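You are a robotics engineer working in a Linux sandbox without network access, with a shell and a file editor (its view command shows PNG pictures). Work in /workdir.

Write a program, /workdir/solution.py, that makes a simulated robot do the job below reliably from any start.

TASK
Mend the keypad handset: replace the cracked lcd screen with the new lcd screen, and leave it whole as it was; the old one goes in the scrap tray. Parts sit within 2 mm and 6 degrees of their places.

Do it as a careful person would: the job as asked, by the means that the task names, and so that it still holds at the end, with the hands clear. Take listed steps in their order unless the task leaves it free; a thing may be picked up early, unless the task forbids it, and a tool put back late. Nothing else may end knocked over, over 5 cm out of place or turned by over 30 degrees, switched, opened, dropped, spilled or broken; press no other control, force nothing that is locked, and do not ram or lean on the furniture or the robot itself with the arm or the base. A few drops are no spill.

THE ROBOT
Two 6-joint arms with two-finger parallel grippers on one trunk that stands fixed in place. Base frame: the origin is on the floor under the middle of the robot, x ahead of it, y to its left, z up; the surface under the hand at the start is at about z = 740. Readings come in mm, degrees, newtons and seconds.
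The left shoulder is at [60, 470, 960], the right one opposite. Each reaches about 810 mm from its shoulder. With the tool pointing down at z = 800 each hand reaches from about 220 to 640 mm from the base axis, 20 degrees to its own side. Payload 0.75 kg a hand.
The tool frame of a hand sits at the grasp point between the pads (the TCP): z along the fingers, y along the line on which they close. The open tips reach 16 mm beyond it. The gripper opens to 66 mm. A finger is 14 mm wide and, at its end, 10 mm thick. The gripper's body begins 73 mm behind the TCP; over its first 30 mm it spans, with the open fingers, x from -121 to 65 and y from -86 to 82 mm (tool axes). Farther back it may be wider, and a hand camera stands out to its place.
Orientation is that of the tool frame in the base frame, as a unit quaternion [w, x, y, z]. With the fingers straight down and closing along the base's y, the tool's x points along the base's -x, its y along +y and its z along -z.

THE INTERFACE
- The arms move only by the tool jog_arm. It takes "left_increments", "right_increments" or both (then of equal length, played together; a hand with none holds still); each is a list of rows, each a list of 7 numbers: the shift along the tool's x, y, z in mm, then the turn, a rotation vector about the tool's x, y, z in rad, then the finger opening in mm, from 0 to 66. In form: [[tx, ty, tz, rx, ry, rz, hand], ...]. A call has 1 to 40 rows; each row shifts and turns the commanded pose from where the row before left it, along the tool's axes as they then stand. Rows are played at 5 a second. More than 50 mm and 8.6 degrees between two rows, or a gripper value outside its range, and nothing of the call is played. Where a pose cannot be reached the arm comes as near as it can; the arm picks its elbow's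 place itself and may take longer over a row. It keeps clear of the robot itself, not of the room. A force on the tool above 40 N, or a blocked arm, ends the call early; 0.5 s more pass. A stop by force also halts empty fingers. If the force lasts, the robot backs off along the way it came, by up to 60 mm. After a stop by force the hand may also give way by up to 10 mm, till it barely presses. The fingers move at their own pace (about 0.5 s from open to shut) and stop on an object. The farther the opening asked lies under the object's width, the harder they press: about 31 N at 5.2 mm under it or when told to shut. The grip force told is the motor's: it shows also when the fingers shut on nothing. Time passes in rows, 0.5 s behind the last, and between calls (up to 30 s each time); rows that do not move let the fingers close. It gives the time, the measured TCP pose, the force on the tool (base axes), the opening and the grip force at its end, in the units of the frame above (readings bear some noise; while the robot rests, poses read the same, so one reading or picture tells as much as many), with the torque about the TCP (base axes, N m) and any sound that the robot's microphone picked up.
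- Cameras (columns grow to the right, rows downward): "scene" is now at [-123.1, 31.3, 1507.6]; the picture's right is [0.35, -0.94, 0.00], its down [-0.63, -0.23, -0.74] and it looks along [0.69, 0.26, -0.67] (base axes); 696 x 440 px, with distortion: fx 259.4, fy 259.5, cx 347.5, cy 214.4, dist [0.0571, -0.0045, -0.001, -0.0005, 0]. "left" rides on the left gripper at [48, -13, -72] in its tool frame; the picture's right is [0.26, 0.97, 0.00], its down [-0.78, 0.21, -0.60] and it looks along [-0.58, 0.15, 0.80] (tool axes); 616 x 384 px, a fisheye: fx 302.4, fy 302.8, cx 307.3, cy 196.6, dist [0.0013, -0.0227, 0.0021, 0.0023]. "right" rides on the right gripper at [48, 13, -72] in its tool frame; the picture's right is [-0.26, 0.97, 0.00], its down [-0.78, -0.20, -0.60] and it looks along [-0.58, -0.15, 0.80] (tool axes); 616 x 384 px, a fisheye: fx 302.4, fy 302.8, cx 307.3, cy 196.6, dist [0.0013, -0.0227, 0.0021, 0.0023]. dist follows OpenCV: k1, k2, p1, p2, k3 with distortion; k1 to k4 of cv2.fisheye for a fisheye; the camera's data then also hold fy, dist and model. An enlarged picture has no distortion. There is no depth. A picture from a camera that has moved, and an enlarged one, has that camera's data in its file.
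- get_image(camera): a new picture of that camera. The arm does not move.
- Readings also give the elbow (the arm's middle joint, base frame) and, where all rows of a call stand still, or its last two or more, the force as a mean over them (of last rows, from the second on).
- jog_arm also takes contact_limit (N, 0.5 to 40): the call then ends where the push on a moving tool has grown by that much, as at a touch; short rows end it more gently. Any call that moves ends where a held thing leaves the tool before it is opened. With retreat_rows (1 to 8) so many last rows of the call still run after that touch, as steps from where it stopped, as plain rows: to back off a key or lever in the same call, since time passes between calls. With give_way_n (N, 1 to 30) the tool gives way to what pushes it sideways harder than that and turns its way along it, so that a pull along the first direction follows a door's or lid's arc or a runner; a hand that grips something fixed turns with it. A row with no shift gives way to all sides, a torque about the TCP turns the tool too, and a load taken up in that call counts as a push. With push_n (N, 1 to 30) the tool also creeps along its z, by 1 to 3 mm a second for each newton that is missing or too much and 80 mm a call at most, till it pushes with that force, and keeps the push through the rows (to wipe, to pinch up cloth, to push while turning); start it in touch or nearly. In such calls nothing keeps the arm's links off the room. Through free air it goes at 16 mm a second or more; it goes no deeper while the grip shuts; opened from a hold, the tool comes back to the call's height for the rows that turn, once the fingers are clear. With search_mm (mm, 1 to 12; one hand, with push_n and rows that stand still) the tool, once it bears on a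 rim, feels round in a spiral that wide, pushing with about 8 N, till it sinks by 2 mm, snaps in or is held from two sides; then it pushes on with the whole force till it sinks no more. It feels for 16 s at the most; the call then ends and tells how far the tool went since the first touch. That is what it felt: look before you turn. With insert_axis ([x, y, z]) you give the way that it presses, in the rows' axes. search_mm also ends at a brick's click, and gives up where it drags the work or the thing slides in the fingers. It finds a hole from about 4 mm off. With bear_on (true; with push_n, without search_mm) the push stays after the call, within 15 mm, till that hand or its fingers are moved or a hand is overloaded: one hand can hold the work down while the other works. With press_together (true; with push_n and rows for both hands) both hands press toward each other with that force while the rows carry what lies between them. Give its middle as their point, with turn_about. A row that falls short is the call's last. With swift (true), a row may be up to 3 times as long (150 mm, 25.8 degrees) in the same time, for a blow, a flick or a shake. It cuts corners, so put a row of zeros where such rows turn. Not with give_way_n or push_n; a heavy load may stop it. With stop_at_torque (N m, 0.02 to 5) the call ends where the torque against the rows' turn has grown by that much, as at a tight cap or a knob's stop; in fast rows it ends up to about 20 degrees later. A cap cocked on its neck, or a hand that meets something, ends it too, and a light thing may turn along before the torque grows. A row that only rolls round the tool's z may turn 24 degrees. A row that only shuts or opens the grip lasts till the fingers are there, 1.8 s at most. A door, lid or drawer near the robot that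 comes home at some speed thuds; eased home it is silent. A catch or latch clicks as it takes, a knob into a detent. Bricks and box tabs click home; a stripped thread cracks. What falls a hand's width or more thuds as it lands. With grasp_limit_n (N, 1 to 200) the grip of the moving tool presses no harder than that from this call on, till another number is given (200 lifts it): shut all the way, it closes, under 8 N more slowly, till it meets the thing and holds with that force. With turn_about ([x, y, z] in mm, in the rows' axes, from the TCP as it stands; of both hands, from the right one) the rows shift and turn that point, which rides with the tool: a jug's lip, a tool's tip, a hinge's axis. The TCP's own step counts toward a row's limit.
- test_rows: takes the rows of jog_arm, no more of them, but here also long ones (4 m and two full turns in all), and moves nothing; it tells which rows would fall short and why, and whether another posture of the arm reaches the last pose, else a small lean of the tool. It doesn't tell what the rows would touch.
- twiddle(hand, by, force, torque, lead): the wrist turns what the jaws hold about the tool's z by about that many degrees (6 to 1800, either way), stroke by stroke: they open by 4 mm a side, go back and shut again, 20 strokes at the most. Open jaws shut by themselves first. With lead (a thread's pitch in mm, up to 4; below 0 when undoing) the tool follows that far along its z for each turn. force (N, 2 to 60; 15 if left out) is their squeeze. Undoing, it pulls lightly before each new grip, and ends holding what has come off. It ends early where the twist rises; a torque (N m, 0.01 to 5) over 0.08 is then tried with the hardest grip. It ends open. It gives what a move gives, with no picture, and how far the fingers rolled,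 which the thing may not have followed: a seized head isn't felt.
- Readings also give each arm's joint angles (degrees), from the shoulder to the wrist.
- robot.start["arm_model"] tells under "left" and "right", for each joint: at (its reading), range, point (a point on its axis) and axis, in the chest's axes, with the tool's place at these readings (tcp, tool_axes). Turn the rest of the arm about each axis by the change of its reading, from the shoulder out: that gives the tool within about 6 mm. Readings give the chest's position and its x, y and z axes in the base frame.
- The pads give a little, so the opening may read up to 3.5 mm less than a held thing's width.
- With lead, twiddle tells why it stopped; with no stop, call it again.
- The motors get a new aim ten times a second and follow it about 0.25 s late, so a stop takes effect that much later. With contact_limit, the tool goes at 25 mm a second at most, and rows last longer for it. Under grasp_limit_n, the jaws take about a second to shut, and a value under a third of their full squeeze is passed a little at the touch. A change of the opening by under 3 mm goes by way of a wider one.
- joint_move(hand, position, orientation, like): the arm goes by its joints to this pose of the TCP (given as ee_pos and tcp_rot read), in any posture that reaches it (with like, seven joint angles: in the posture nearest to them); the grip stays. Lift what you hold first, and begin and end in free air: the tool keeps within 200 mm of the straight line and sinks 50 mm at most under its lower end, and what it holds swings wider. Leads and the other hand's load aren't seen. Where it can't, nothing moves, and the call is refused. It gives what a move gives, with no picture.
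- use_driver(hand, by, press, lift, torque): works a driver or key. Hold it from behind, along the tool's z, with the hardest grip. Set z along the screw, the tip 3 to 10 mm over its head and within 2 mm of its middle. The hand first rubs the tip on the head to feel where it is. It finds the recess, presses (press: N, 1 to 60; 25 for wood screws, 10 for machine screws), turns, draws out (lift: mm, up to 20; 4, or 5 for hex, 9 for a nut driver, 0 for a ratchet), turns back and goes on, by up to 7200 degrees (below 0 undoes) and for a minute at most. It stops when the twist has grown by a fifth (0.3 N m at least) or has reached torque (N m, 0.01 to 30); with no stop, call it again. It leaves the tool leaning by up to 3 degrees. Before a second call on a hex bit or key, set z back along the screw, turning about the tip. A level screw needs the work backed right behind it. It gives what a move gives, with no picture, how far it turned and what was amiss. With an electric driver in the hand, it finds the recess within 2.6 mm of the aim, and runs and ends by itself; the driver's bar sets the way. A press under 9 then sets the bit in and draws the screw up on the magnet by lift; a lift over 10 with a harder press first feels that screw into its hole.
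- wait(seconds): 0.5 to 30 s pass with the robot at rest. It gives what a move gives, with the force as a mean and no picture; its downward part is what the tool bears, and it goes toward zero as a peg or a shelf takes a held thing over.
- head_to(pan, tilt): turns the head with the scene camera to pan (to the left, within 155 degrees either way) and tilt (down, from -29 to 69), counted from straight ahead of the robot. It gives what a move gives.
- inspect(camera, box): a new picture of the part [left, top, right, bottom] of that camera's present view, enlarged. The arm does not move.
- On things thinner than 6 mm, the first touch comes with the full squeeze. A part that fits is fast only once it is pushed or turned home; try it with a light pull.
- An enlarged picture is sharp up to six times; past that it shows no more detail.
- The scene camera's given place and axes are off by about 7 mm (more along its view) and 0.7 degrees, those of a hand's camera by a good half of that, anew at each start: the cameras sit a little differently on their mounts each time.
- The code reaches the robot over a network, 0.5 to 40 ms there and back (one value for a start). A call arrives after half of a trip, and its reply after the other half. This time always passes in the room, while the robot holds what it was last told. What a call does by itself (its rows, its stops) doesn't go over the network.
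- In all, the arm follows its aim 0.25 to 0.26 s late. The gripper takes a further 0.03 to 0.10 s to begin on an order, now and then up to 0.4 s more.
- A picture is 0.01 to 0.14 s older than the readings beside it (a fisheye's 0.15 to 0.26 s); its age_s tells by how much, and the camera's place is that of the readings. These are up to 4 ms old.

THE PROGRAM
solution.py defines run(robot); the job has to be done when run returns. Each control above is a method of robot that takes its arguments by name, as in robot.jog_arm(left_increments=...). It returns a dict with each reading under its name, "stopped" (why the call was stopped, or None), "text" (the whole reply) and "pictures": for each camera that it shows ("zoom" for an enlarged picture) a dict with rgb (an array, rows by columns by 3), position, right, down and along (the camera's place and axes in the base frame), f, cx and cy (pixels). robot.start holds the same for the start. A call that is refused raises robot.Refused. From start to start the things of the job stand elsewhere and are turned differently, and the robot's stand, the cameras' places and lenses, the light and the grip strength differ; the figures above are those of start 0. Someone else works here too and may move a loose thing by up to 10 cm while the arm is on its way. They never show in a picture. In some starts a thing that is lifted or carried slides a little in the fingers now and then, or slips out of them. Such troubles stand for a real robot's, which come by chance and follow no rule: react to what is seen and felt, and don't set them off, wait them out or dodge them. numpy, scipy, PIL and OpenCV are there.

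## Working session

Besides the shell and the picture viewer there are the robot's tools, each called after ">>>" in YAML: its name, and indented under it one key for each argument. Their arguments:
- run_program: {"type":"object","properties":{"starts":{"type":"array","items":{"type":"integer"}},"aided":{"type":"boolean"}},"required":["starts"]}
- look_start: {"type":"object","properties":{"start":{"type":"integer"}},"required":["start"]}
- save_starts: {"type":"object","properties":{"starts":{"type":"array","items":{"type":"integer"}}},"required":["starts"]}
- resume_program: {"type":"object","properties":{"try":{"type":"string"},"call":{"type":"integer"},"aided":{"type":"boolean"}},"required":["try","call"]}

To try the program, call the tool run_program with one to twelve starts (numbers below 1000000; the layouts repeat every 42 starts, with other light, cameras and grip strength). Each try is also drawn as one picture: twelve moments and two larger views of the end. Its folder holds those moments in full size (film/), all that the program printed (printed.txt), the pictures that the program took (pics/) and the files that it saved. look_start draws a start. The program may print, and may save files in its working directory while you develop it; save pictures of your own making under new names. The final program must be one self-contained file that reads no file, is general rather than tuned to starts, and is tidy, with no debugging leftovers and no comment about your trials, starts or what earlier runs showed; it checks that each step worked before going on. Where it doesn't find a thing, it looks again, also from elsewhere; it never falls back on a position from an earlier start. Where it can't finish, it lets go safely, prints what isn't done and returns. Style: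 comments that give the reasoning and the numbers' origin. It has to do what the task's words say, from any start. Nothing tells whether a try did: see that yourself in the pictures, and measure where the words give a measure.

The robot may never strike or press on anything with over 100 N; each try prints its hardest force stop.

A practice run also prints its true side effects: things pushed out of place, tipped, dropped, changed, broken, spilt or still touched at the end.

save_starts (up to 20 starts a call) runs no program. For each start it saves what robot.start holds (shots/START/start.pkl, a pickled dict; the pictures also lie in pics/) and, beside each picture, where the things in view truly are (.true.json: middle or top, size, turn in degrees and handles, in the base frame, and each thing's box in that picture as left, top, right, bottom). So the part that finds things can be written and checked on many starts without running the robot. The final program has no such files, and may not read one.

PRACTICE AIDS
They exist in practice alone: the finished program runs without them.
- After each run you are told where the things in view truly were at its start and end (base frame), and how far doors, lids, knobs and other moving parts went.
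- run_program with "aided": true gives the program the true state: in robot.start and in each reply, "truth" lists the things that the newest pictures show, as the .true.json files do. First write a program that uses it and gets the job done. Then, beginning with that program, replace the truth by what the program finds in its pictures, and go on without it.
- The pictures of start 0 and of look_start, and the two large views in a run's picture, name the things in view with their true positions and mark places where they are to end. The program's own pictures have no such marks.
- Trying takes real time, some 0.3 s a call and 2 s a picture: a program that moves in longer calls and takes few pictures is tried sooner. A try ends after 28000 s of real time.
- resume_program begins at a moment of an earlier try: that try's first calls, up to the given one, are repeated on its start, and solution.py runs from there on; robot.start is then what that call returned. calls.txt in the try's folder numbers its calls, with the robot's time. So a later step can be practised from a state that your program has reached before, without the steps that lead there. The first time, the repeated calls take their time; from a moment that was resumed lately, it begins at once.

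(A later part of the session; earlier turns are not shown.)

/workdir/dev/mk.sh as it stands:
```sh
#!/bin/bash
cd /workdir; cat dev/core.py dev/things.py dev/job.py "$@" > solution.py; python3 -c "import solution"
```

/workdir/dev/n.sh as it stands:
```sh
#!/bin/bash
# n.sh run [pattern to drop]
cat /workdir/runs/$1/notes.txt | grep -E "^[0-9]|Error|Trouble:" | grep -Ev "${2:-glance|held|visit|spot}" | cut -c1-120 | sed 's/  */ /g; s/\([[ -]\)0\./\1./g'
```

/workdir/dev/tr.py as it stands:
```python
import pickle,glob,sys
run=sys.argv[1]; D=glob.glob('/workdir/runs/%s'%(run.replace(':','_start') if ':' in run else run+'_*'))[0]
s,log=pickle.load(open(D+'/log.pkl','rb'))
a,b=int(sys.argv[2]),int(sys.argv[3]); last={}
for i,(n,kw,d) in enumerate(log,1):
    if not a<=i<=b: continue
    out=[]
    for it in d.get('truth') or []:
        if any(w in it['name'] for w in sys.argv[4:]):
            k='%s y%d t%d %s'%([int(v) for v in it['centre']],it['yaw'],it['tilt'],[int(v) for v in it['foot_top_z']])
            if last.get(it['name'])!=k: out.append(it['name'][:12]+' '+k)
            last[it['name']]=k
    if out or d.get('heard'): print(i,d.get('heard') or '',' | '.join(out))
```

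>>> run_program:
  starts: [178,179,180,181,182,183,184,185,186,187]
  aided: true

```text
start 178: the program ran to its end; ended at 342 s after 197 calls; force stops 0; side effects: none; picture: runs/051_start178/film.png
truly, at the start (base frame, mm): new lcd screen middle [333.0, -230.0, 755.0], turned -108.0 degrees; keypad phone middle [365.0, -100.0, 767.0], turned -90.0 degrees; keypad middle [337.0, -100.0, 774.0], turned -90.0 degrees; screen bezel middle [389.0, -100.0, 773.0], turned -90.0 degrees; phone front middle [365.0, -100.0, 772.0], turned -90.0 degrees; cracked lcd screen middle [389.0, -100.0, 772.0], turned -90.0 degrees; scrap top [382.0, 98.0, 744.0], turned -75.0 degrees; scrap tray middle [382.0, 98.0, 751.0], turned -75.0 degrees; phone holder middle [365.0, -100.0, 753.0], turned -90.0 degrees; spare screen board middle [366.0, -270.0, 750.0], turned -108.0 degrees; keypad phone leaflet middle [696.0, -87.0, 873.0], turned -95.0 degrees; replacement screen middle [305.0, -583.0, 754.0], turned -90.0 degrees; pressure plate middle [465.0, -583.0, 757.0], turned -90.0 degrees; phone board middle [385.0, -675.0, 746.0], turned -90.0 degrees; purple phone middle [305.0, -675.0, 757.0], turned -90.0 degrees
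truly, at the end (base frame, mm): new lcd screen middle [389.0, -100.0, 772.0], turned -90.0 degrees; keypad phone middle [365.0, -100.0, 767.0], turned -90.0 degrees; keypad middle [337.0, -100.0, 774.0], turned -90.0 degrees; screen bezel middle [389.0, -100.0, 773.0], turned -90.0 degrees; phone front middle [365.0, -100.0, 772.0], turned -90.0 degrees; cracked lcd screen middle [380.0, 96.0, 746.0], turned -28.0 degrees; scrap top [382.0, 98.0, 744.0], turned -75.0 degrees; spare screen board middle [366.0, -270.0, 750.0], turned -108.0 degrees; folded blue t-shirt middle [405.0, 496.0, 769.0], turned -89.0 degrees; folded blue t-shirt middle [411.0, 488.0, 749.0], turned -91.0 degrees; phone holder middle [365.0, -100.0, 753.0], turned -90.0 degrees; replacement screen middle [305.0, -583.0, 754.0], turned -90.0 degrees; scrap tray middle [382.0, 98.0, 751.0], turned -75.0 degrees; pressure plate middle [465.0, -583.0, 757.0], turned -90.0 degrees; purple phone middle [305.0, -675.0, 757.0], turned -90.0 degrees; phone board middle [385.0, -675.0, 746.0], turned -90.0 degrees
Done: the new screen is in, bezel and front are latched, and the cracked screen lies in the tray.
calls 197 downs 4 stirs 3 lands 17 [] injected 0

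start 179: the program ran to its end; ended at 334 s after 190 calls; force stops 0; side effects: none; picture: runs/051_start179/film.png
truly, at the start (base frame, mm): new lcd screen middle [497.0, -239.0, 755.0], turned -62.0 degrees; keypad phone middle [465.0, -50.0, 767.0], turned -90.0 degrees; keypad middle [437.0, -50.0, 774.0], turned -90.0 degrees; phone front middle [465.0, -50.0, 772.0], turned -90.0 degrees; cracked lcd screen middle [489.0, -50.0, 772.0], turned -90.0 degrees; scrap top [500.0, 115.0, 744.0], turned -102.0 degrees; spare screen board middle [549.0, -243.0, 750.0], turned -62.0 degrees; phone holder middle [465.0, -50.0, 753.0], turned -90.0 degrees; replacement screen middle [405.0, -533.0, 754.0], turned -90.0 degrees; scrap tray middle [500.0, 115.0, 751.0], turned -102.0 degrees; pressure plate middle [565.0, -533.0, 757.0], turned -90.0 degrees
truly, at the end (base frame, mm): new lcd screen middle [489.0, -50.0, 772.0], turned -90.0 degrees; keypad phone middle [465.0, -50.0, 767.0], turned -90.0 degrees; keypad middle [437.0, -50.0, 774.0], turned -90.0 degrees; screen bezel middle [489.0, -50.0, 773.0], turned -90.0 degrees; phone front middle [465.0, -50.0, 772.0], turned -90.0 degrees; cracked lcd screen middle [500.0, 105.0, 746.0], turned -37.0 degrees; scrap top [500.0, 115.0, 744.0], turned -102.0 degrees; replacement screen middle [405.0, -533.0, 754.0], turned -90.0 degrees; spare screen board middle [549.0, -243.0, 750.0], turned -62.0 degrees; folded blue t-shirt middle [505.0, 546.0, 769.0], turned -89.0 degrees; folded blue t-shirt middle [511.0, 538.0, 749.0], turned -91.0 degrees; scrap tray middle [500.0, 115.0, 751.0], turned -102.0 degrees; purple phone middle [405.0, -625.0, 757.0], turned -90.0 degrees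; phone holder middle [465.0, -50.0, 753.0], turned -90.0 degrees; pressure plate middle [565.0, -533.0, 757.0], turned -90.0 degrees; phone board middle [485.0, -625.0, 746.0], turned -90.0 degrees
Done: the new screen is in, bezel and front are latched, and the cracked screen lies in the tray.
calls 190 downs 3 stirs 2 lands 18 [] injected 0

start 180: the program ran to its end; ended at 338 s after 198 calls; force stops 0; side effects: none; picture: runs/051_start180/film.png
truly, at the start (base frame, mm): new lcd screen middle [362.0, -279.0, 755.0], turned -73.0 degrees; keypad phone middle [415.0, -100.0, 767.0], turned -90.0 degrees; keypad middle [387.0, -100.0, 774.0], turned -90.0 degrees; screen bezel middle [439.0, -100.0, 773.0], turned -90.0 degrees; phone front middle [415.0, -100.0, 772.0], turned -90.0 degrees; cracked lcd screen middle [439.0, -100.0, 772.0], turned -90.0 degrees; scrap top [435.0, 80.0, 744.0], turned -65.0 degrees; spare screen board middle [412.0, -293.0, 750.0], turned -73.0 degrees; scrap tray middle [435.0, 80.0, 751.0], turned -65.0 degrees; phone holder middle [415.0, -100.0, 753.0], turned -90.0 degrees; pressure plate middle [515.0, -583.0, 757.0], turned -90.0 degrees; replacement screen middle [355.0, -583.0, 754.0], turned -90.0 degrees; keypad phone leaflet middle [710.0, -25.0, 873.0], turned -104.0 degrees; foam pad middle [515.0, -675.0, 755.0], turned -90.0 degrees; phone board middle [435.0, -675.0, 746.0], turned -90.0 degrees; purple phone middle [355.0, -675.0, 757.0], turned -90.0 degrees
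truly, at the end (base frame, mm): new lcd screen middle [439.0, -100.0, 772.0], turned -90.0 degrees; keypad phone middle [415.0, -100.0, 767.0], turned -90.0 degrees; keypad middle [387.0, -100.0, 774.0], turned -90.0 degrees; screen bezel middle [439.0, -100.0, 773.0], turned -90.0 degrees; phone front middle [415.0, -100.0, 772.0], turned -90.0 degrees; cracked lcd screen middle [432.0, 78.0, 746.0], turned -31.0 degrees; scrap top [435.0, 80.0, 744.0], turned -65.0 degrees; spare screen board middle [412.0, -293.0, 750.0], turned -73.0 degrees; folded blue t-shirt middle [455.0, 496.0, 769.0], turned -89.0 degrees; folded blue t-shirt middle [461.0, 488.0, 749.0], turned -91.0 degrees; replacement screen middle [355.0, -583.0, 754.0], turned -90.0 degrees; phone holder middle [415.0, -100.0, 753.0], turned -90.0 degrees; scrap tray middle [435.0, 80.0, 751.0], turned -65.0 degrees; pressure plate middle [515.0, -583.0, 757.0], turned -90.0 degrees; purple phone middle [355.0, -675.0, 757.0], turned -90.0 degrees; phone board middle [435.0, -675.0, 746.0], turned -90.0 degrees
Done: the new screen is in, bezel and front are latched, and the cracked screen lies in the tray.
calls 198 downs 3 stirs 2 lands 16 [] injected 0

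start 181: the program ran to its end; ended at 322 s after 184 calls; force stops 0; side effects: none; picture: runs/051_start181/film.png
truly, at the start (base frame, mm): new lcd screen middle [420.0, -256.0, 755.0], turned -105.0 degrees; keypad phone middle [465.0, -100.0, 767.0], turned -90.0 degrees; keypad middle [437.0, -100.0, 774.0], turned -90.0 degrees; phone front middle [465.0, -100.0, 772.0], turned -90.0 degrees; cracked lcd screen middle [489.0, -100.0, 772.0], turned -90.0 degrees; scrap top [475.0, 108.0, 744.0], turned -68.0 degrees; spare screen board middle [456.0, -294.0, 750.0], turned -105.0 degrees; phone holder middle [465.0, -100.0, 753.0], turned -90.0 degrees; scrap tray middle [475.0, 108.0, 751.0], turned -68.0 degrees; replacement screen middle [405.0, -583.0, 754.0], turned -90.0 degrees; pressure plate middle [565.0, -583.0, 757.0], turned -90.0 degrees
truly, at the end (base frame, mm): new lcd screen middle [489.0, -100.0, 772.0], turned -90.0 degrees; keypad phone middle [465.0, -100.0, 767.0], turned -90.0 degrees; keypad middle [437.0, -100.0, 774.0], turned -90.0 degrees; screen bezel middle [489.0, -100.0, 773.0], turned -90.0 degrees; phone front middle [465.0, -100.0, 772.0], turned -90.0 degrees; cracked lcd screen middle [474.0, 107.0, 746.0], turned -37.0 degrees; scrap top [475.0, 108.0, 744.0], turned -68.0 degrees; spare screen board middle [456.0, -294.0, 750.0], turned -105.0 degrees; folded blue t-shirt middle [505.0, 496.0, 769.0], turned -89.0 degrees; folded blue t-shirt middle [511.0, 488.0, 749.0], turned -91.0 degrees; replacement screen middle [405.0, -583.0, 754.0], turned -90.0 degrees; phone holder middle [465.0, -100.0, 753.0], turned -90.0 degrees; scrap tray middle [475.0, 108.0, 751.0], turned -68.0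 degrees; purple phone middle [405.0, -675.0, 757.0], turned -90.0 degrees; pressure plate middle [565.0, -583.0, 757.0], turned -90.0 degrees
Done: the new screen is in, bezel and front are latched, and the cracked screen lies in the tray.
calls 184 downs 3 stirs 2 lands 14 [] injected 0

start 182: the program ran to its end; ended at 364 s after 215 calls; force stops 0; side effects: none; picture: runs/051_start182/film.png
truly, at the start (base frame, mm): new lcd screen middle [329.0, -144.0, 755.0], turned -75.0 degrees; keypad middle [387.0, 0.0, 774.0], turned -90.0 degrees; phone front middle [415.0, 0.0, 772.0], turned -90.0 degrees; cracked lcd screen middle [439.0, 0.0, 772.0], turned -90.0 degrees; scrap top [397.0, 145.0, 744.0], turned -63.0 degrees; spare screen board middle [379.0, -160.0, 750.0], turned -75.0 degrees; scrap tray middle [397.0, 145.0, 751.0], turned -63.0 degrees; phone holder middle [415.0, 0.0, 753.0], turned -90.0 degrees; keypad phone leaflet middle [669.0, 58.0, 873.0], turned -75.0 degrees; replacement screen middle [355.0, -483.0, 754.0], turned -90.0 degrees
truly, at the end (base frame, mm): new lcd screen middle [439.0, 0.0, 772.0], turned -90.0 degrees; keypad phone middle [415.0, 0.0, 767.0], turned -90.0 degrees; keypad middle [387.0, 0.0, 774.0], turned -90.0 degrees; screen bezel middle [439.0, 0.0, 773.0], turned -90.0 degrees; phone front middle [415.0, 0.0, 772.0], turned -90.0 degrees; cracked lcd screen middle [396.0, 148.0, 746.0], turned -133.0 degrees; scrap top [398.0, 145.0, 744.0], turned -64.0 degrees; replacement screen middle [355.0, -483.0, 754.0], turned -90.0 degrees; spare screen board middle [379.0, -160.0, 750.0], turned -75.0 degrees; scrap tray middle [398.0, 145.0, 751.0], turned -64.0 degrees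; purple phone middle [355.0, -575.0, 757.0], turned -90.0 degrees; pressure plate middle [515.0, -483.0, 757.0], turned -90.0 degrees; phone board middle [435.0, -575.0, 746.0], turned -90.0 degrees; folded blue t-shirt middle [455.0, 596.0, 769.0], turned -89.0 degrees; folded blue t-shirt middle [461.0, 588.0, 749.0], turned -91.0 degrees; foam pad middle [515.0, -575.0, 755.0], turned -90.0 degrees
Done: the new screen is in, bezel and front are latched, and the cracked screen lies in the tray.
calls 215 downs 3 stirs 4 lands 15 [] injected 0

start 183: the program ran to its end; ended at 347 s after 200 calls; force stops 0; side effects: none; picture: runs/051_start183/film.png
truly, at the start (base frame, mm): new lcd screen middle [311.0, -229.0, 755.0], turned -92.0 degrees; keypad phone middle [365.0, -50.0, 767.0], turned -90.0 degrees; keypad middle [337.0, -50.0, 774.0], turned -90.0 degrees; screen bezel middle [389.0, -50.0, 773.0], turned -90.0 degrees; phone front middle [365.0, -50.0, 772.0], turned -90.0 degrees; cracked lcd screen middle [389.0, -50.0, 772.0], turned -90.0 degrees; scrap top [356.0, 127.0, 744.0], turned -119.0 degrees; scrap tray middle [356.0, 127.0, 751.0], turned -119.0 degrees; spare screen board middle [355.0, -259.0, 750.0], turned -92.0 degrees; phone holder middle [365.0, -50.0, 753.0], turned -90.0 degrees; replacement screen middle [305.0, -533.0, 754.0], turned -90.0 degrees; pressure plate middle [465.0, -533.0, 757.0], turned -90.0 degrees; keypad phone leaflet middle [729.0, -103.0, 873.0], turned -101.0 degrees
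truly, at the end (base frame, mm): new lcd screen middle [389.0, -50.0, 772.0], turned -90.0 degrees; keypad phone middle [365.0, -50.0, 767.0], turned -90.0 degrees; keypad middle [337.0, -50.0, 774.0], turned -90.0 degrees; screen bezel middle [389.0, -50.0, 773.0], turned -90.0 degrees; phone front middle [365.0, -50.0, 772.0], turned -90.0 degrees; cracked lcd screen middle [354.0, 125.0, 746.0], turned -23.0 degrees; scrap top [356.0, 127.0, 744.0], turned -119.0 degrees; spare screen board middle [355.0, -259.0, 750.0], turned -92.0 degrees; replacement screen middle [305.0, -533.0, 754.0], turned -90.0 degrees; folded blue t-shirt middle [405.0, 546.0, 769.0], turned -89.0 degrees; scrap tray middle [356.0, 127.0, 751.0], turned -119.0 degrees; folded blue t-shirt middle [411.0, 538.0, 749.0], turned -91.0 degrees; pressure plate middle [465.0, -533.0, 757.0], turned -90.0 degrees; phone holder middle [365.0, -50.0, 753.0], turned -90.0 degrees; purple phone middle [305.0, -625.0, 757.0], turned -90.0 degrees; phone board middle [385.0, -625.0, 746.0], turned -90.0 degrees
Done: the new screen is in, bezel and front are latched, and the cracked screen lies in the tray.
calls 200 downs 3 stirs 2 lands 15 [] injected 0

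start 184: the program ran to its end; ended at 644 s after 352 calls; force stops 0; side effects: none; picture: runs/051_start184/film.png
truly, at the start (base frame, mm): new lcd screen middle [320.0, -89.0, 755.0], turned -106.0 degrees; keypad middle [387.0, 50.0, 774.0], turned -90.0 degrees; phone front middle [415.0, 50.0, 772.0], turned -90.0 degrees; cracked lcd screen middle [439.0, 50.0, 772.0], turned -90.0 degrees; scrap top [375.0, 229.0, 744.0], turned -85.0 degrees; scrap tray middle [375.0, 229.0, 751.0], turned -85.0 degrees; phone holder middle [415.0, 50.0, 753.0], turned -90.0 degrees; spare screen board middle [354.0, -128.0, 750.0], turned -106.0 degrees; keypad phone leaflet middle [703.0, 55.0, 873.0], turned -99.0 degrees; replacement screen middle [355.0, -433.0, 754.0], turned -90.0 degrees
truly, at the end (base frame, mm): new lcd screen middle [439.0, 50.0, 772.0], turned -90.0 degrees; keypad phone middle [415.0, 50.0, 767.0], turned -90.0 degrees; keypad middle [387.0, 50.0, 774.0], turned -90.0 degrees; screen bezel middle [439.0, 50.0, 773.0], turned -90.0 degrees; phone front middle [415.0, 50.0, 772.0], turned -90.0 degrees; cracked lcd screen middle [370.0, 212.0, 746.0], turned -130.0 degrees; scrap top [375.0, 229.0, 744.0], turned -85.0 degrees; replacement screen middle [355.0, -433.0, 754.0], turned -90.0 degrees; scrap tray middle [375.0, 229.0, 751.0], turned -85.0 degrees; purple phone middle [355.0, -525.0, 757.0], turned -90.0 degrees; spare screen board middle [354.0, -128.0, 750.0], turned -106.0 degrees; pressure plate middle [515.0, -433.0, 757.0], turned -90.0 degrees; phone board middle [435.0, -525.0, 746.0], turned -90.0 degrees; foam pad middle [515.0, -525.0, 755.0], turned -90.0 degrees; bed pad middle [355.0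, -617.0, 755.0], turned -90.0 degrees; phone holder middle [415.0, 50.0, 753.0], turned -90.0 degrees
Trying again, because the left arm was stopped: stopped in row 6 (left hand): the held thing left the tool; the commanded pose is now the measured one.
Trying again, because the bezel has come loose under the front.
Trying again, because the left arm was stopped: stopped in row 5 (left hand): the held thing left the tool; the commanded pose is now the measured one.
Done: the new screen is in, bezel and front are latched, and the cracked screen lies in the tray.
calls 352 downs 6 stirs 5 lands 25 ['98 left arm was stopped: stopped in row 6 (left hand): the held thing ', '198 bezel has come loose under the front', '231 left arm was stopped: stopped in row 5 (left hand): the held thing'] injected 0

start 185: the program ran to its end; ended at 318 s after 185 calls; force stops 0; side effects: none; picture: runs/051_start185/film.png
truly, at the start (base frame, mm): new lcd screen middle [439.0, -264.0, 755.0], turned -115.0 degrees; keypad middle [487.0, -150.0, 774.0], turned -90.0 degrees; phone front middle [515.0, -150.0, 772.0], turned -90.0 degrees; cracked lcd screen middle [539.0, -150.0, 772.0], turned -90.0 degrees; scrap top [478.0, 20.0, 744.0], turned -77.0 degrees; scrap tray middle [478.0, 20.0, 751.0], turned -77.0 degrees; spare screen board middle [467.0, -308.0, 750.0], turned -115.0 degrees; phone holder middle [515.0, -150.0, 753.0], turned -90.0 degrees; replacement screen middle [455.0, -633.0, 754.0], turned -90.0 degrees
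truly, at the end (base frame, mm): new lcd screen middle [539.0, -150.0, 772.0], turned -90.0 degrees; keypad phone middle [515.0, -150.0, 767.0], turned -90.0 degrees; keypad middle [487.0, -150.0, 774.0], turned -90.0 degrees; screen bezel middle [539.0, -150.0, 773.0], turned -90.0 degrees; phone front middle [515.0, -150.0, 772.0], turned -90.0 degrees; cracked lcd screen middle [475.0, 18.0, 746.0], turned -40.0 degrees; scrap top [478.0, 20.0, 744.0], turned -77.0 degrees; spare screen board middle [467.0, -308.0, 750.0], turned -115.0 degrees; folded blue t-shirt middle [555.0, 446.0, 769.0], turned -89.0 degrees; folded blue t-shirt middle [561.0, 438.0, 749.0], turned -91.0 degrees; phone holder middle [515.0, -150.0, 753.0], turned -90.0 degrees; replacement screen middle [455.0, -633.0, 754.0], turned -90.0 degrees; scrap tray middle [478.0, 20.0, 751.0], turned -77.0 degrees
Done: the new screen is in, bezel and front are latched, and the cracked screen lies in the tray.
calls 185 downs 4 stirs 4 lands 13 [] injected 0

start 186: the program ran to its end; ended at 368 s after 231 calls; force stops 0; side effects: none; picture: runs/051_start186/film.png
truly, at the start (base frame, mm): new lcd screen middle [354.0, -257.0, 755.0], turned -94.0 degrees; keypad phone middle [415.0, -150.0, 767.0], turned -90.0 degrees; keypad middle [387.0, -150.0, 774.0], turned -90.0 degrees; phone front middle [415.0, -150.0, 772.0], turned -90.0 degrees; cracked lcd screen middle [439.0, -150.0, 772.0], turned -90.0 degrees; scrap top [382.0, 11.0, 744.0], turned -125.0 degrees; scrap tray middle [382.0, 11.0, 751.0], turned -125.0 degrees; phone holder middle [415.0, -150.0, 753.0], turned -90.0 degrees; spare screen board middle [396.0, -287.0, 750.0], turned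 -94.0 degrees; keypad phone leaflet middle [682.0, -212.0, 873.0], turned -74.0 degrees; pressure plate middle [515.0, -633.0, 757.0], turned -90.0 degrees; replacement screen middle [355.0, -633.0, 754.0], turned -90.0 degrees
truly, at the end (base frame, mm): new lcd screen middle [439.0, -150.0, 772.0], turned -90.0 degrees; keypad phone middle [415.0, -150.0, 767.0], turned -90.0 degrees; keypad middle [387.0, -150.0, 774.0], turned -90.0 degrees; screen bezel middle [439.0, -150.0, 773.0], turned -91.0 degrees; phone front middle [415.0, -150.0, 772.0], turned -90.0 degrees; cracked lcd screen middle [380.0, 10.0, 746.0], turned -35.0 degrees; scrap top [382.0, 11.0, 744.0], turned -125.0 degrees; spare screen board middle [396.0, -287.0, 750.0], turned -94.0 degrees; folded blue t-shirt middle [455.0, 446.0, 769.0], turned -89.0 degrees; folded blue t-shirt middle [461.0, 438.0, 749.0], turned -91.0 degrees; phone holder middle [415.0, -150.0, 753.0], turned -90.0 degrees; replacement screen middle [355.0, -633.0, 754.0], turned -90.0 degrees; scrap tray middle [382.0, 11.0, 751.0], turned -125.0 degrees; keypad phone leaflet middle [682.0, -212.0, 873.0], turned -74.0 degrees; pressure plate middle [515.0, -633.0, 757.0], turned -90.0 degrees
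Trying again, because the bezel is not fast in its seat.
Done: the new screen is in, bezel and front are latched, and the cracked screen lies in the tray.
calls 231 downs 4 stirs 2 lands 17 ['154 bezel is not fast in its seat'] injected 0

start 187: the program ran to its end; ended at 325 s after 182 calls; force stops 0; side effects: none; picture: runs/051_start187/film.png
truly, at the start (base frame, mm): new lcd screen middle [351.0, -235.0, 755.0], turned -118.0 degrees; keypad phone middle [415.0, -100.0, 767.0], turned -90.0 degrees; keypad middle [387.0, -100.0, 774.0], turned -90.0 degrees; screen bezel middle [439.0, -100.0, 773.0], turned -90.0 degrees; phone front middle [415.0, -100.0, 772.0], turned -90.0 degrees; cracked lcd screen middle [439.0, -100.0, 772.0], turned -90.0 degrees; scrap top [396.0, 41.0, 744.0], turned -118.0 degrees; spare screen board middle [376.0, -281.0, 750.0], turned -118.0 degrees; pressure plate middle [515.0, -583.0, 757.0], turned -90.0 degrees; scrap tray middle [396.0, 41.0, 751.0], turned -118.0 degrees; phone holder middle [415.0, -100.0, 753.0], turned -90.0 degrees; replacement screen middle [355.0, -583.0, 754.0], turned -90.0 degrees; keypad phone leaflet middle [711.0, -136.0, 873.0], turned -95.0 degrees; phone board middle [435.0, -675.0, 746.0], turned -90.0 degrees; foam pad middle [515.0, -675.0, 755.0], turned -90.0 degrees; purple phone middle [355.0, -675.0, 757.0], turned -90.0 degrees
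truly, at the end (base frame, mm): new lcd screen middle [439.0, -100.0, 772.0], turned -90.0 degrees; keypad phone middle [415.0, -100.0, 767.0], turned -90.0 degrees; keypad middle [387.0, -100.0, 774.0], turned -90.0 degrees; screen bezel middle [439.0, -100.0, 773.0], turned -90.0 degrees; phone front middle [415.0, -100.0, 772.0], turned -90.0 degrees; cracked lcd screen middle [396.0, 39.0, 746.0], turned -31.0 degrees; scrap top [396.0, 41.0, 744.0], turned -118.0 degrees; spare screen board middle [376.0, -281.0, 750.0], turned -118.0 degrees; folded blue t-shirt middle [455.0, 496.0, 769.0], turned -89.0 degrees; folded blue t-shirt middle [461.0, 488.0, 749.0], turned -91.0 degrees; replacement screen middle [355.0, -583.0, 754.0], turned -90.0 degrees; phone holder middle [415.0, -100.0, 753.0], turned -90.0 degrees; scrap tray middle [396.0, 41.0, 751.0], turned -118.0 degrees; pressure plate middle [515.0, -583.0, 757.0], turned -90.0 degrees; purple phone middle [355.0, -675.0, 757.0], turned -90.0 degrees; phone board middle [435.0, -675.0, 746.0], turned -90.0 degrees
Done: the new screen is in, bezel and front are latched, and the cracked screen lies in the tray.
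calls 182 downs 3 stirs 2 lands 15 [] injected 0
```

```bash
cd /workdir; dev/n.sh 051_start184 "glance|held|spot|land" | sed -n '/===== seat bezel/,$p' | head -110; python3 dev/tr.py 051:184 150 240 bezel front
```

```text
135 ===== seat bezel
135 chose right (0, 0) 34 [4.70 .00] True 22
137 k35 lying bezel 62/67+1 [-9.41 -160.08 -24.97 .33 -.16 -14.79]
137 chose right (0, 0) 34 [4.70 .00] True 22
140 k36 lying bezel 46/67+-1 [-9.43 -159.69 -24.80 .49 -.23 -14.63]
143 k37 lying bezel 46/67+-3 [-9.46 -159.98 -24.85 .44 -.23 -14.60]
143 beside [.57 .99 -.19]
145 k38 lying bezel 46/67+-2 [-9.49 -159.73 -24.81 .49 -.26 -14.63]
145 beside [-.23 .60 .38]
147 k39 lying bezel 46/67+-1 [-9.67 -159.65 -24.57 .51 -.23 -14.58]
147 beside [-.22 -.99 .46]
149 k40 lying bezel 46/67+-3 [-9.50 -159.97 -24.72 .50 -.20 -14.64]
149 beside [.54 .13 -.31]
151 gripped [.11 -.39 -.63 .04 .11 .03] 39.5
156 k41 site phone holder 49/54+111 [418.16 51.87 772.63 -.00 -.04 -1.21]
160 down [.84 -.00 -1.06 -.24 .09 -.01]
161 at [.03 -.03 2.46 .00 .28 .20] 1.3 r0.6
162 stirred
164 at [.43 .86 1.02 -.26 .36 .63] 1.1 r0.6
165 >> heard: snap
165 nudged
167 at [-.02 -.01 -.23 -.54 .09 .50] 1.1 r0.8
171 k46 lying bezel 58/67+12 [22.68 .07 -.09 .12 .07 .59]
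171 ===== seat front
171 chose right (0, 0) 28 [-1.50 .00] True 16
173 k47 lying front 51/51+15 [-62.35 -212.79 -15.66 .41 .32 -14.97]
173 chose right (0, 0) 28 [-1.50 .00] True 16
176 k48 lying front 51/51+18 [-62.25 -212.59 -15.55 .41 .09 -14.82]
179 k49 lying front 48/48+14 [-62.64 -212.73 -15.37 .35 .17 -14.80]
179 beside [.40 1.00 -.11]
181 k50 lying front 48/48+14 [-62.42 -212.41 -15.44 .48 .15 -14.85]
181 beside [.30 -.65 .38]
183 k51 lying front 48/48+13 [-62.38 -212.60 -15.40 .42 .19 -14.84]
183 beside [.39 .42 .03]
185 gripped [.48 .06 .03 -.10 -.00 -.05] 49.4
190 k52 site phone holder 33/45+90 [418.64 50.55 771.91 -.27 .19 -1.14]
194 down [.15 .31 .26 .22 -.13 -.23]
195 at [.63 .02 2.28 .16 .05 -.32] -3.8 r-.2
196 >> heard: pop
196 stirred
198 TROUBLE the bezel has come loose under the front
198 ===== park front
203 k56 site spare screen board 28/28+0 [359.09 -124.30 753.11 .03 -.02 -15.84]
206 set down [.83 .26 .67 .26 -.16 .14]
210 k57 lying front 51/51+21 [-62.29 -211.70 -14.84 .59 -.03 -14.57]
210 parked [.89 1.24 -.72 .56 .06 .12]
210 ===== seat bezel
210 chose left (0, 0) 6 [1.70 .00] True 19
213 chose left (0, 0) 6 [1.70 .00] True 11
215 k58 site phone holder 70/71+128 [418.43 51.89 772.77 -.08 .45 -.76]
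215 chose left (0, 0) 6 [1.70 .00] True 11
216 k59 lying bezel 64/67+18 [23.06 -.09 1.98 -.13 -.35 -1.81]
219 k60 lying bezel 67/67+11 [23.51 -.44 1.91 -.14 -.56 -1.79]
223 k61 lying bezel 67/67+-3 [23.12 -.18 1.91 -.12 -.51 -1.78]
223 beside [.62 -.18 .06]
225 gripped [1.08 -.53 -.53 -.18 -.04 -.02] 39.9
229 k62 site phone holder 48/48+128 [418.78 52.27 772.58 -.10 -.40 -.78]
231 ===== seat bezel
237 k63 found bezel 47/48+17 [34.06 -42.09 -15.12 10.05 55.80 -148.34]
237 chose right (90, 0) 4 [1.60 3.10] False 60
240 chose right (90, 0) 4 [1.60 3.10] False 52
242 k64 lying bezel 64/64+23 [22.89 -41.75 -21.99 36.61 -3.29 20.98]
242 chose right (90, 0) 16 [2.60 12.60] False 64
245 k65 lying bezel 64/64+17 [22.57 -41.02 -22.13 36.72 -2.45 21.45]
248 k66 lying bezel 62/63+13 [22.97 -41.05 -22.37 36.65 -2.41 21.48]
248 beside [-.09 1.18 -.58]
250 k67 lying bezel 64/64+20 [22.71 -41.60 -22.38 36.42 -2.39 21.68]
250 beside [-.55 -.41 -1.26]
252 gripped [.21 .33 -1.80 -.07 -.09 -.05] 49.8
254 set aside [61.44 -93.56 -29.00 -.00 .00 .00]
263 set down [-.00 -.20 -.35 .09 .03 -.05]
266 chose right (0, 0) 34 [4.00 .00] True 30
269 k69 lying bezel 60/67+15 [64.75 -90.50 -31.24 .14 -.12 -.54]
269 chose right (0, 0) 34 [4.00 .00] True 22
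272 k70 lying bezel 51/67+12 [64.55 -90.28 -30.71 .36 -.00 -.48]
275 k71 lying bezel 56/67+7 [64.55 -90.40 -31.14 .32 -.10 -.45]
275 beside [-.47 -.13 .10]
277 gripped [.87 .34 1.33 -.11 -.01 .06] 39.8
282 k72 site phone holder 42/51+104 [418.17 51.90 772.40 .22 -.03 -1.21]
287 down [-.46 .36 .75 .11 .15 -.13]
288 at [-.63 .31 3.81 .08 .22 -.16] 2.4 r0.2
289 stirred
291 at [.47 -.01 1.95 -.10 .13 -.05] 2.4 r0.3
292 >> heard: snap
292 stirred
293 >> heard: pop
294 at [.04 .02 -.31 .04 -.01 -.00] 2.3 r0.7
298 nudged
300 at [-.40 -.23 -.10 .37 .08 -.62] 2.2 r1.0
302 nudged
304 at [.10 -.06 -.24 .14 -.15 -.36] 2.2 r0.8
308 nudged
310 at [.71 .27 -.49 .19 -.41 -.07] 2.3 r1.0
313 down [-.14 .57 -.52 -.14 -.02 -.30]
314 at [.29 .48 2.00 -.36 .01 -.41] 2.3 r0.7
315 stirred
317 at [.61 .94 1.17 -.57 .63 -.25] 2.2 r0.7
318 >> heard: snap
318 nudged
320 at [-.29 .03 .12 -.11 .30 -.49] 1.9 r1.6
324 k84 lying bezel 58/67+11 [22.70 .09 .00 .17 -.01 -.21]
324 ===== seat front
324 chose right (0, 0) 28 [-1.50 .00] True 16
326 k85 lying front 57/61+20 [-61.42 -213.62 -15.53 .20 .24 -14.45]
326 chose right (0, 0) 28 [-1.50 .00] True 16
329 k86 lying front 51/51+15 [-60.68 -212.86 -15.77 .43 .14 -14.16]
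333 k87 lying front 48/48+14 [-61.18 -212.65 -15.15 .45 .07 -14.28]
333 beside [.37 .12 .38]
335 gripped [.39 -.38 .48 -.01 .14 .04] 49.5
340 k88 site phone holder 40/45+109 [418.76 50.50 771.85 -.26 .14 -1.16]
150  screen bezel [400, -112, 748] y-106 t1 [745, 751] | phone front [346, -163, 757] y-106 t0 [753, 761]
152  screen bezel [400, -114, 758] y-106 t1 [755, 761]
153  screen bezel [400, -113, 770] y-106 t0 [768, 773]
154  screen bezel [400, -113, 796] y-106 t1 [794, 799]
155  screen bezel [439, 48, 796] y-90 t0 [793, 799]
157  screen bezel [439, 49, 781] y-90 t0 [778, 783]
158  screen bezel [438, 49, 779] y-90 t0 [777, 782]
160  screen bezel [439, 50, 775] y-90 t0 [773, 778]
162  screen bezel [439, 51, 774] y-89 t0 [771, 776]
163  screen bezel [439, 51, 774] y-89 t0 [771, 777]
165 snap screen bezel [439, 50, 773] y-89 t1 [770, 776]
166  screen bezel [439, 50, 773] y-89 t1 [770, 775]
168  screen bezel [439, 50, 773] y-89 t0 [770, 775]
184  phone front [346, -163, 757] y-105 t1 [752, 762]
185  phone front [346, -163, 757] y-105 t1 [753, 762]
186  phone front [346, -163, 769] y-105 t1 [764, 773]
187  phone front [346, -163, 781] y-105 t1 [776, 786]
188  phone front [346, -165, 797] y-106 t1 [792, 802]
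189  phone front [415, 51, 794] y-88 t1 [789, 799]
191  phone front [414, 48, 779] y-90 t1 [775, 784]
192  phone front [415, 49, 777] y-90 t1 [772, 782]
194  phone front [415, 50, 774] y-90 t0 [770, 779]
196 pop screen bezel [439, 50, 772] y-90 t0 [770, 775] | phone front [416, 51, 774] y-90 t0 [770, 779]
197  phone front [416, 50, 774] y-91 t0 [770, 779]
199  screen bezel [439, 50, 774] y-92 t0 [772, 776] | phone front [413, 47, 785] y-90 t2 [779, 790]
200  phone front [413, 48, 786] y-90 t2 [780, 792]
201  phone front [413, 47, 793] y-90 t2 [787, 799]
202  phone front [347, -160, 800] y-106 t0 [796, 805]
204  phone front [346, -162, 784] y-106 t1 [780, 788]
205  phone front [344, -163, 771] y-106 t1 [766, 776]
206  phone front [346, -164, 759] y-106 t0 [754, 763]
207  phone front [346, -163, 757] y-106 t0 [753, 761]
225  screen bezel [439, 50, 774] y-92 t0 [772, 777]
226  screen bezel [439, 49, 782] y-92 t0 [779, 784]
227  screen bezel [439, 49, 794] y-92 t0 [791, 796]
228  screen bezel [438, 50, 798] y-90 t1 [795, 801]
230  screen bezel [439, 51, 783] y-90 t0 [780, 785]
231  screen bezel [450, 6, 758] y-65 t37 [740, 776]
```

```bash
cd /workdir; dev/n.sh 050_start172 "glance|held|spot|land" | awk '$1>=195 && $1<=265'; python3 dev/tr.py 050:172 195 265 bezel front; grep -c "come loose" runs/04[2-9]*/notes.txt runs/03[3-9]*/notes.txt | grep -v ":0"
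```

```text
196 k43 lying bezel 59/67+-3 [60.35 -179.06 -25.26 .23 .11 -27.99]
196 beside [-.26 -1.27 .04]
198 k44 lying bezel 56/67+-9 [60.04 -178.78 -25.51 .06 .05 -27.98]
198 beside [1.06 -.26 .77]
200 k45 lying bezel 56/67+-5 [60.26 -179.00 -24.97 .28 .12 -27.85]
200 beside [-.38 -.20 .03]
202 gripped [.07 .03 -.06 -.19 .13 -.07] 40.0
207 k46 site phone holder 43/43+103 [366.57 -.94 770.60 .09 -.02 -1.37]
212 down [.23 .38 .71 -.00 -.33 .19]
213 at [-.80 .61 3.59 .30 -1.87 .66] 3.6 r-.1
216 down [.64 -.48 .90 .01 -.00 .07]
217 at [.69 -.48 3.59 .30 -.23 -.11] 3.6 r-.0
220 nudged
222 at [.14 -.07 1.40 .44 -.24 .12] 3.8 r0.1
223 >> heard: snap
223 stirred
225 at [.23 -.14 -.45 .25 -.35 .25] 3.8 r-.1
229 k53 lying bezel 57/67+16 [23.75 .04 .07 -.03 .07 -.04]
229 ===== seat front
229 chose right (0, 0) 6 [-3.40 .00] True -6
231 k54 lying front 55/55+23 [-4.39 -221.42 -15.22 -.13 .39 -27.91]
231 chose right (0, 0) 6 [-3.40 .00] True -6
234 k55 lying front 50/50+14 [-4.22 -220.83 -15.31 .41 .16 -28.03]
238 k56 lying front 49/49+17 [-4.06 -221.25 -14.86 .40 .22 -28.08]
238 beside [-.02 -.54 .18]
240 k57 lying front 49/49+18 [-3.92 -221.04 -15.16 .20 .14 -27.79]
240 beside [1.26 -.98 -.01]
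242 k58 lying front 49/49+18 [-4.12 -220.84 -15.06 .32 .07 -27.81]
242 beside [.55 .18 .89]
244 k59 lying front 49/49+18 [-4.63 -220.41 -14.99 .40 .27 -27.61]
244 beside [.60 -.57 -.10]
246 k60 lying front 49/49+19 [-4.20 -220.92 -15.11 .32 .09 -27.80]
246 beside [.03 .43 -.59]
248 gripped [-.68 -.66 -.48 -.14 .30 .27] 49.6
253 k61 site phone holder 30/36+103 [366.37 -1.68 770.41 -.13 .07 -1.37]
259 >> heard: pop
259 down [.46 .81 5.09 -.05 -.24 .03]
260 TROUBLE the bezel has come loose under the front
260 ===== park front
265 k64 site spare screen board 28/28+0 [373.45 -188.48 750.92 .07 -.04 -29.07]
195  screen bezel [421, -180, 747] y-118 t0 [745, 750] | phone front [356, -220, 757] y-118 t0 [753, 761]
201  screen bezel [421, -180, 748] y-118 t1 [745, 751]
203  screen bezel [422, -180, 759] y-118 t1 [757, 762]
204  screen bezel [422, -180, 770] y-118 t1 [768, 773]
205  screen bezel [421, -180, 798] y-118 t1 [795, 800]
206  screen bezel [388, 0, 792] y-90 t1 [789, 795]
208  screen bezel [388, -2, 783] y-89 t1 [780, 786]
209  screen bezel [388, 0, 777] y-90 t1 [774, 780]
210  screen bezel [389, 0, 778] y-90 t1 [775, 782]
212  screen bezel [388, 0, 776] y-89 t2 [773, 780]
213  screen bezel [388, 1, 776] y-89 t2 [773, 780]
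214  screen bezel [389, 1, 780] y-90 t0 [777, 782]
216  screen bezel [390, -1, 776] y-90 t0 [774, 779]
218  screen bezel [389, -1, 776] y-90 t0 [773, 778]
219  screen bezel [389, -1, 775] y-90 t0 [773, 778]
220  screen bezel [388, 1, 774] y-90 t0 [772, 777]
221  screen bezel [389, 0, 774] y-90 t0 [772, 777]
223 snap screen bezel [389, 0, 773] y-90 t0 [770, 775]
247  phone front [355, -221, 758] y-118 t1 [753, 762]
248  phone front [355, -222, 758] y-118 t1 [753, 763]
249  phone front [356, -221, 769] y-118 t2 [764, 774]
250  phone front [355, -220, 782] y-118 t1 [777, 787]
251  phone front [356, -219, 800] y-118 t1 [795, 805]
252  phone front [364, -2, 791] y-91 t2 [785, 796]
254  phone front [364, -1, 780] y-90 t1 [775, 784]
255  phone front [364, 1, 779] y-90 t0 [775, 783]
256  phone front [367, -1, 779] y-90 t0 [774, 783]
257  phone front [365, -1, 777] y-90 t1 [772, 782]
259 pop screen bezel [389, 0, 772] y-90 t0 [770, 775] | phone front [366, 1, 775] y-90 t1 [770, 779]
261  screen bezel [389, -1, 775] y-90 t5 [771, 779] | phone front [363, -2, 781] y-90 t1 [776, 787]
262  screen bezel [389, 0, 774] y-90 t0 [771, 776] | phone front [364, -2, 782] y-90 t1 [777, 787]
263  phone front [363, -1, 797] y-90 t1 [791, 802]
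264  phone front [358, -217, 799] y-118 t1 [794, 804]
runs/048_start132/notes.txt:1
runs/048_start134/notes.txt:1
runs/049_start133/notes.txt:1
runs/049_start134/notes.txt:1
runs/034_start1/notes.txt:3
runs/035_start15/notes.txt:1
runs/037_start47/notes.txt:2
runs/037_start49/notes.txt:1
runs/038_start86/notes.txt:2
```

```bash
cd /workdir; dev/mk.sh dev/hook.py dev/inj.py
```

```text
(no output)
```

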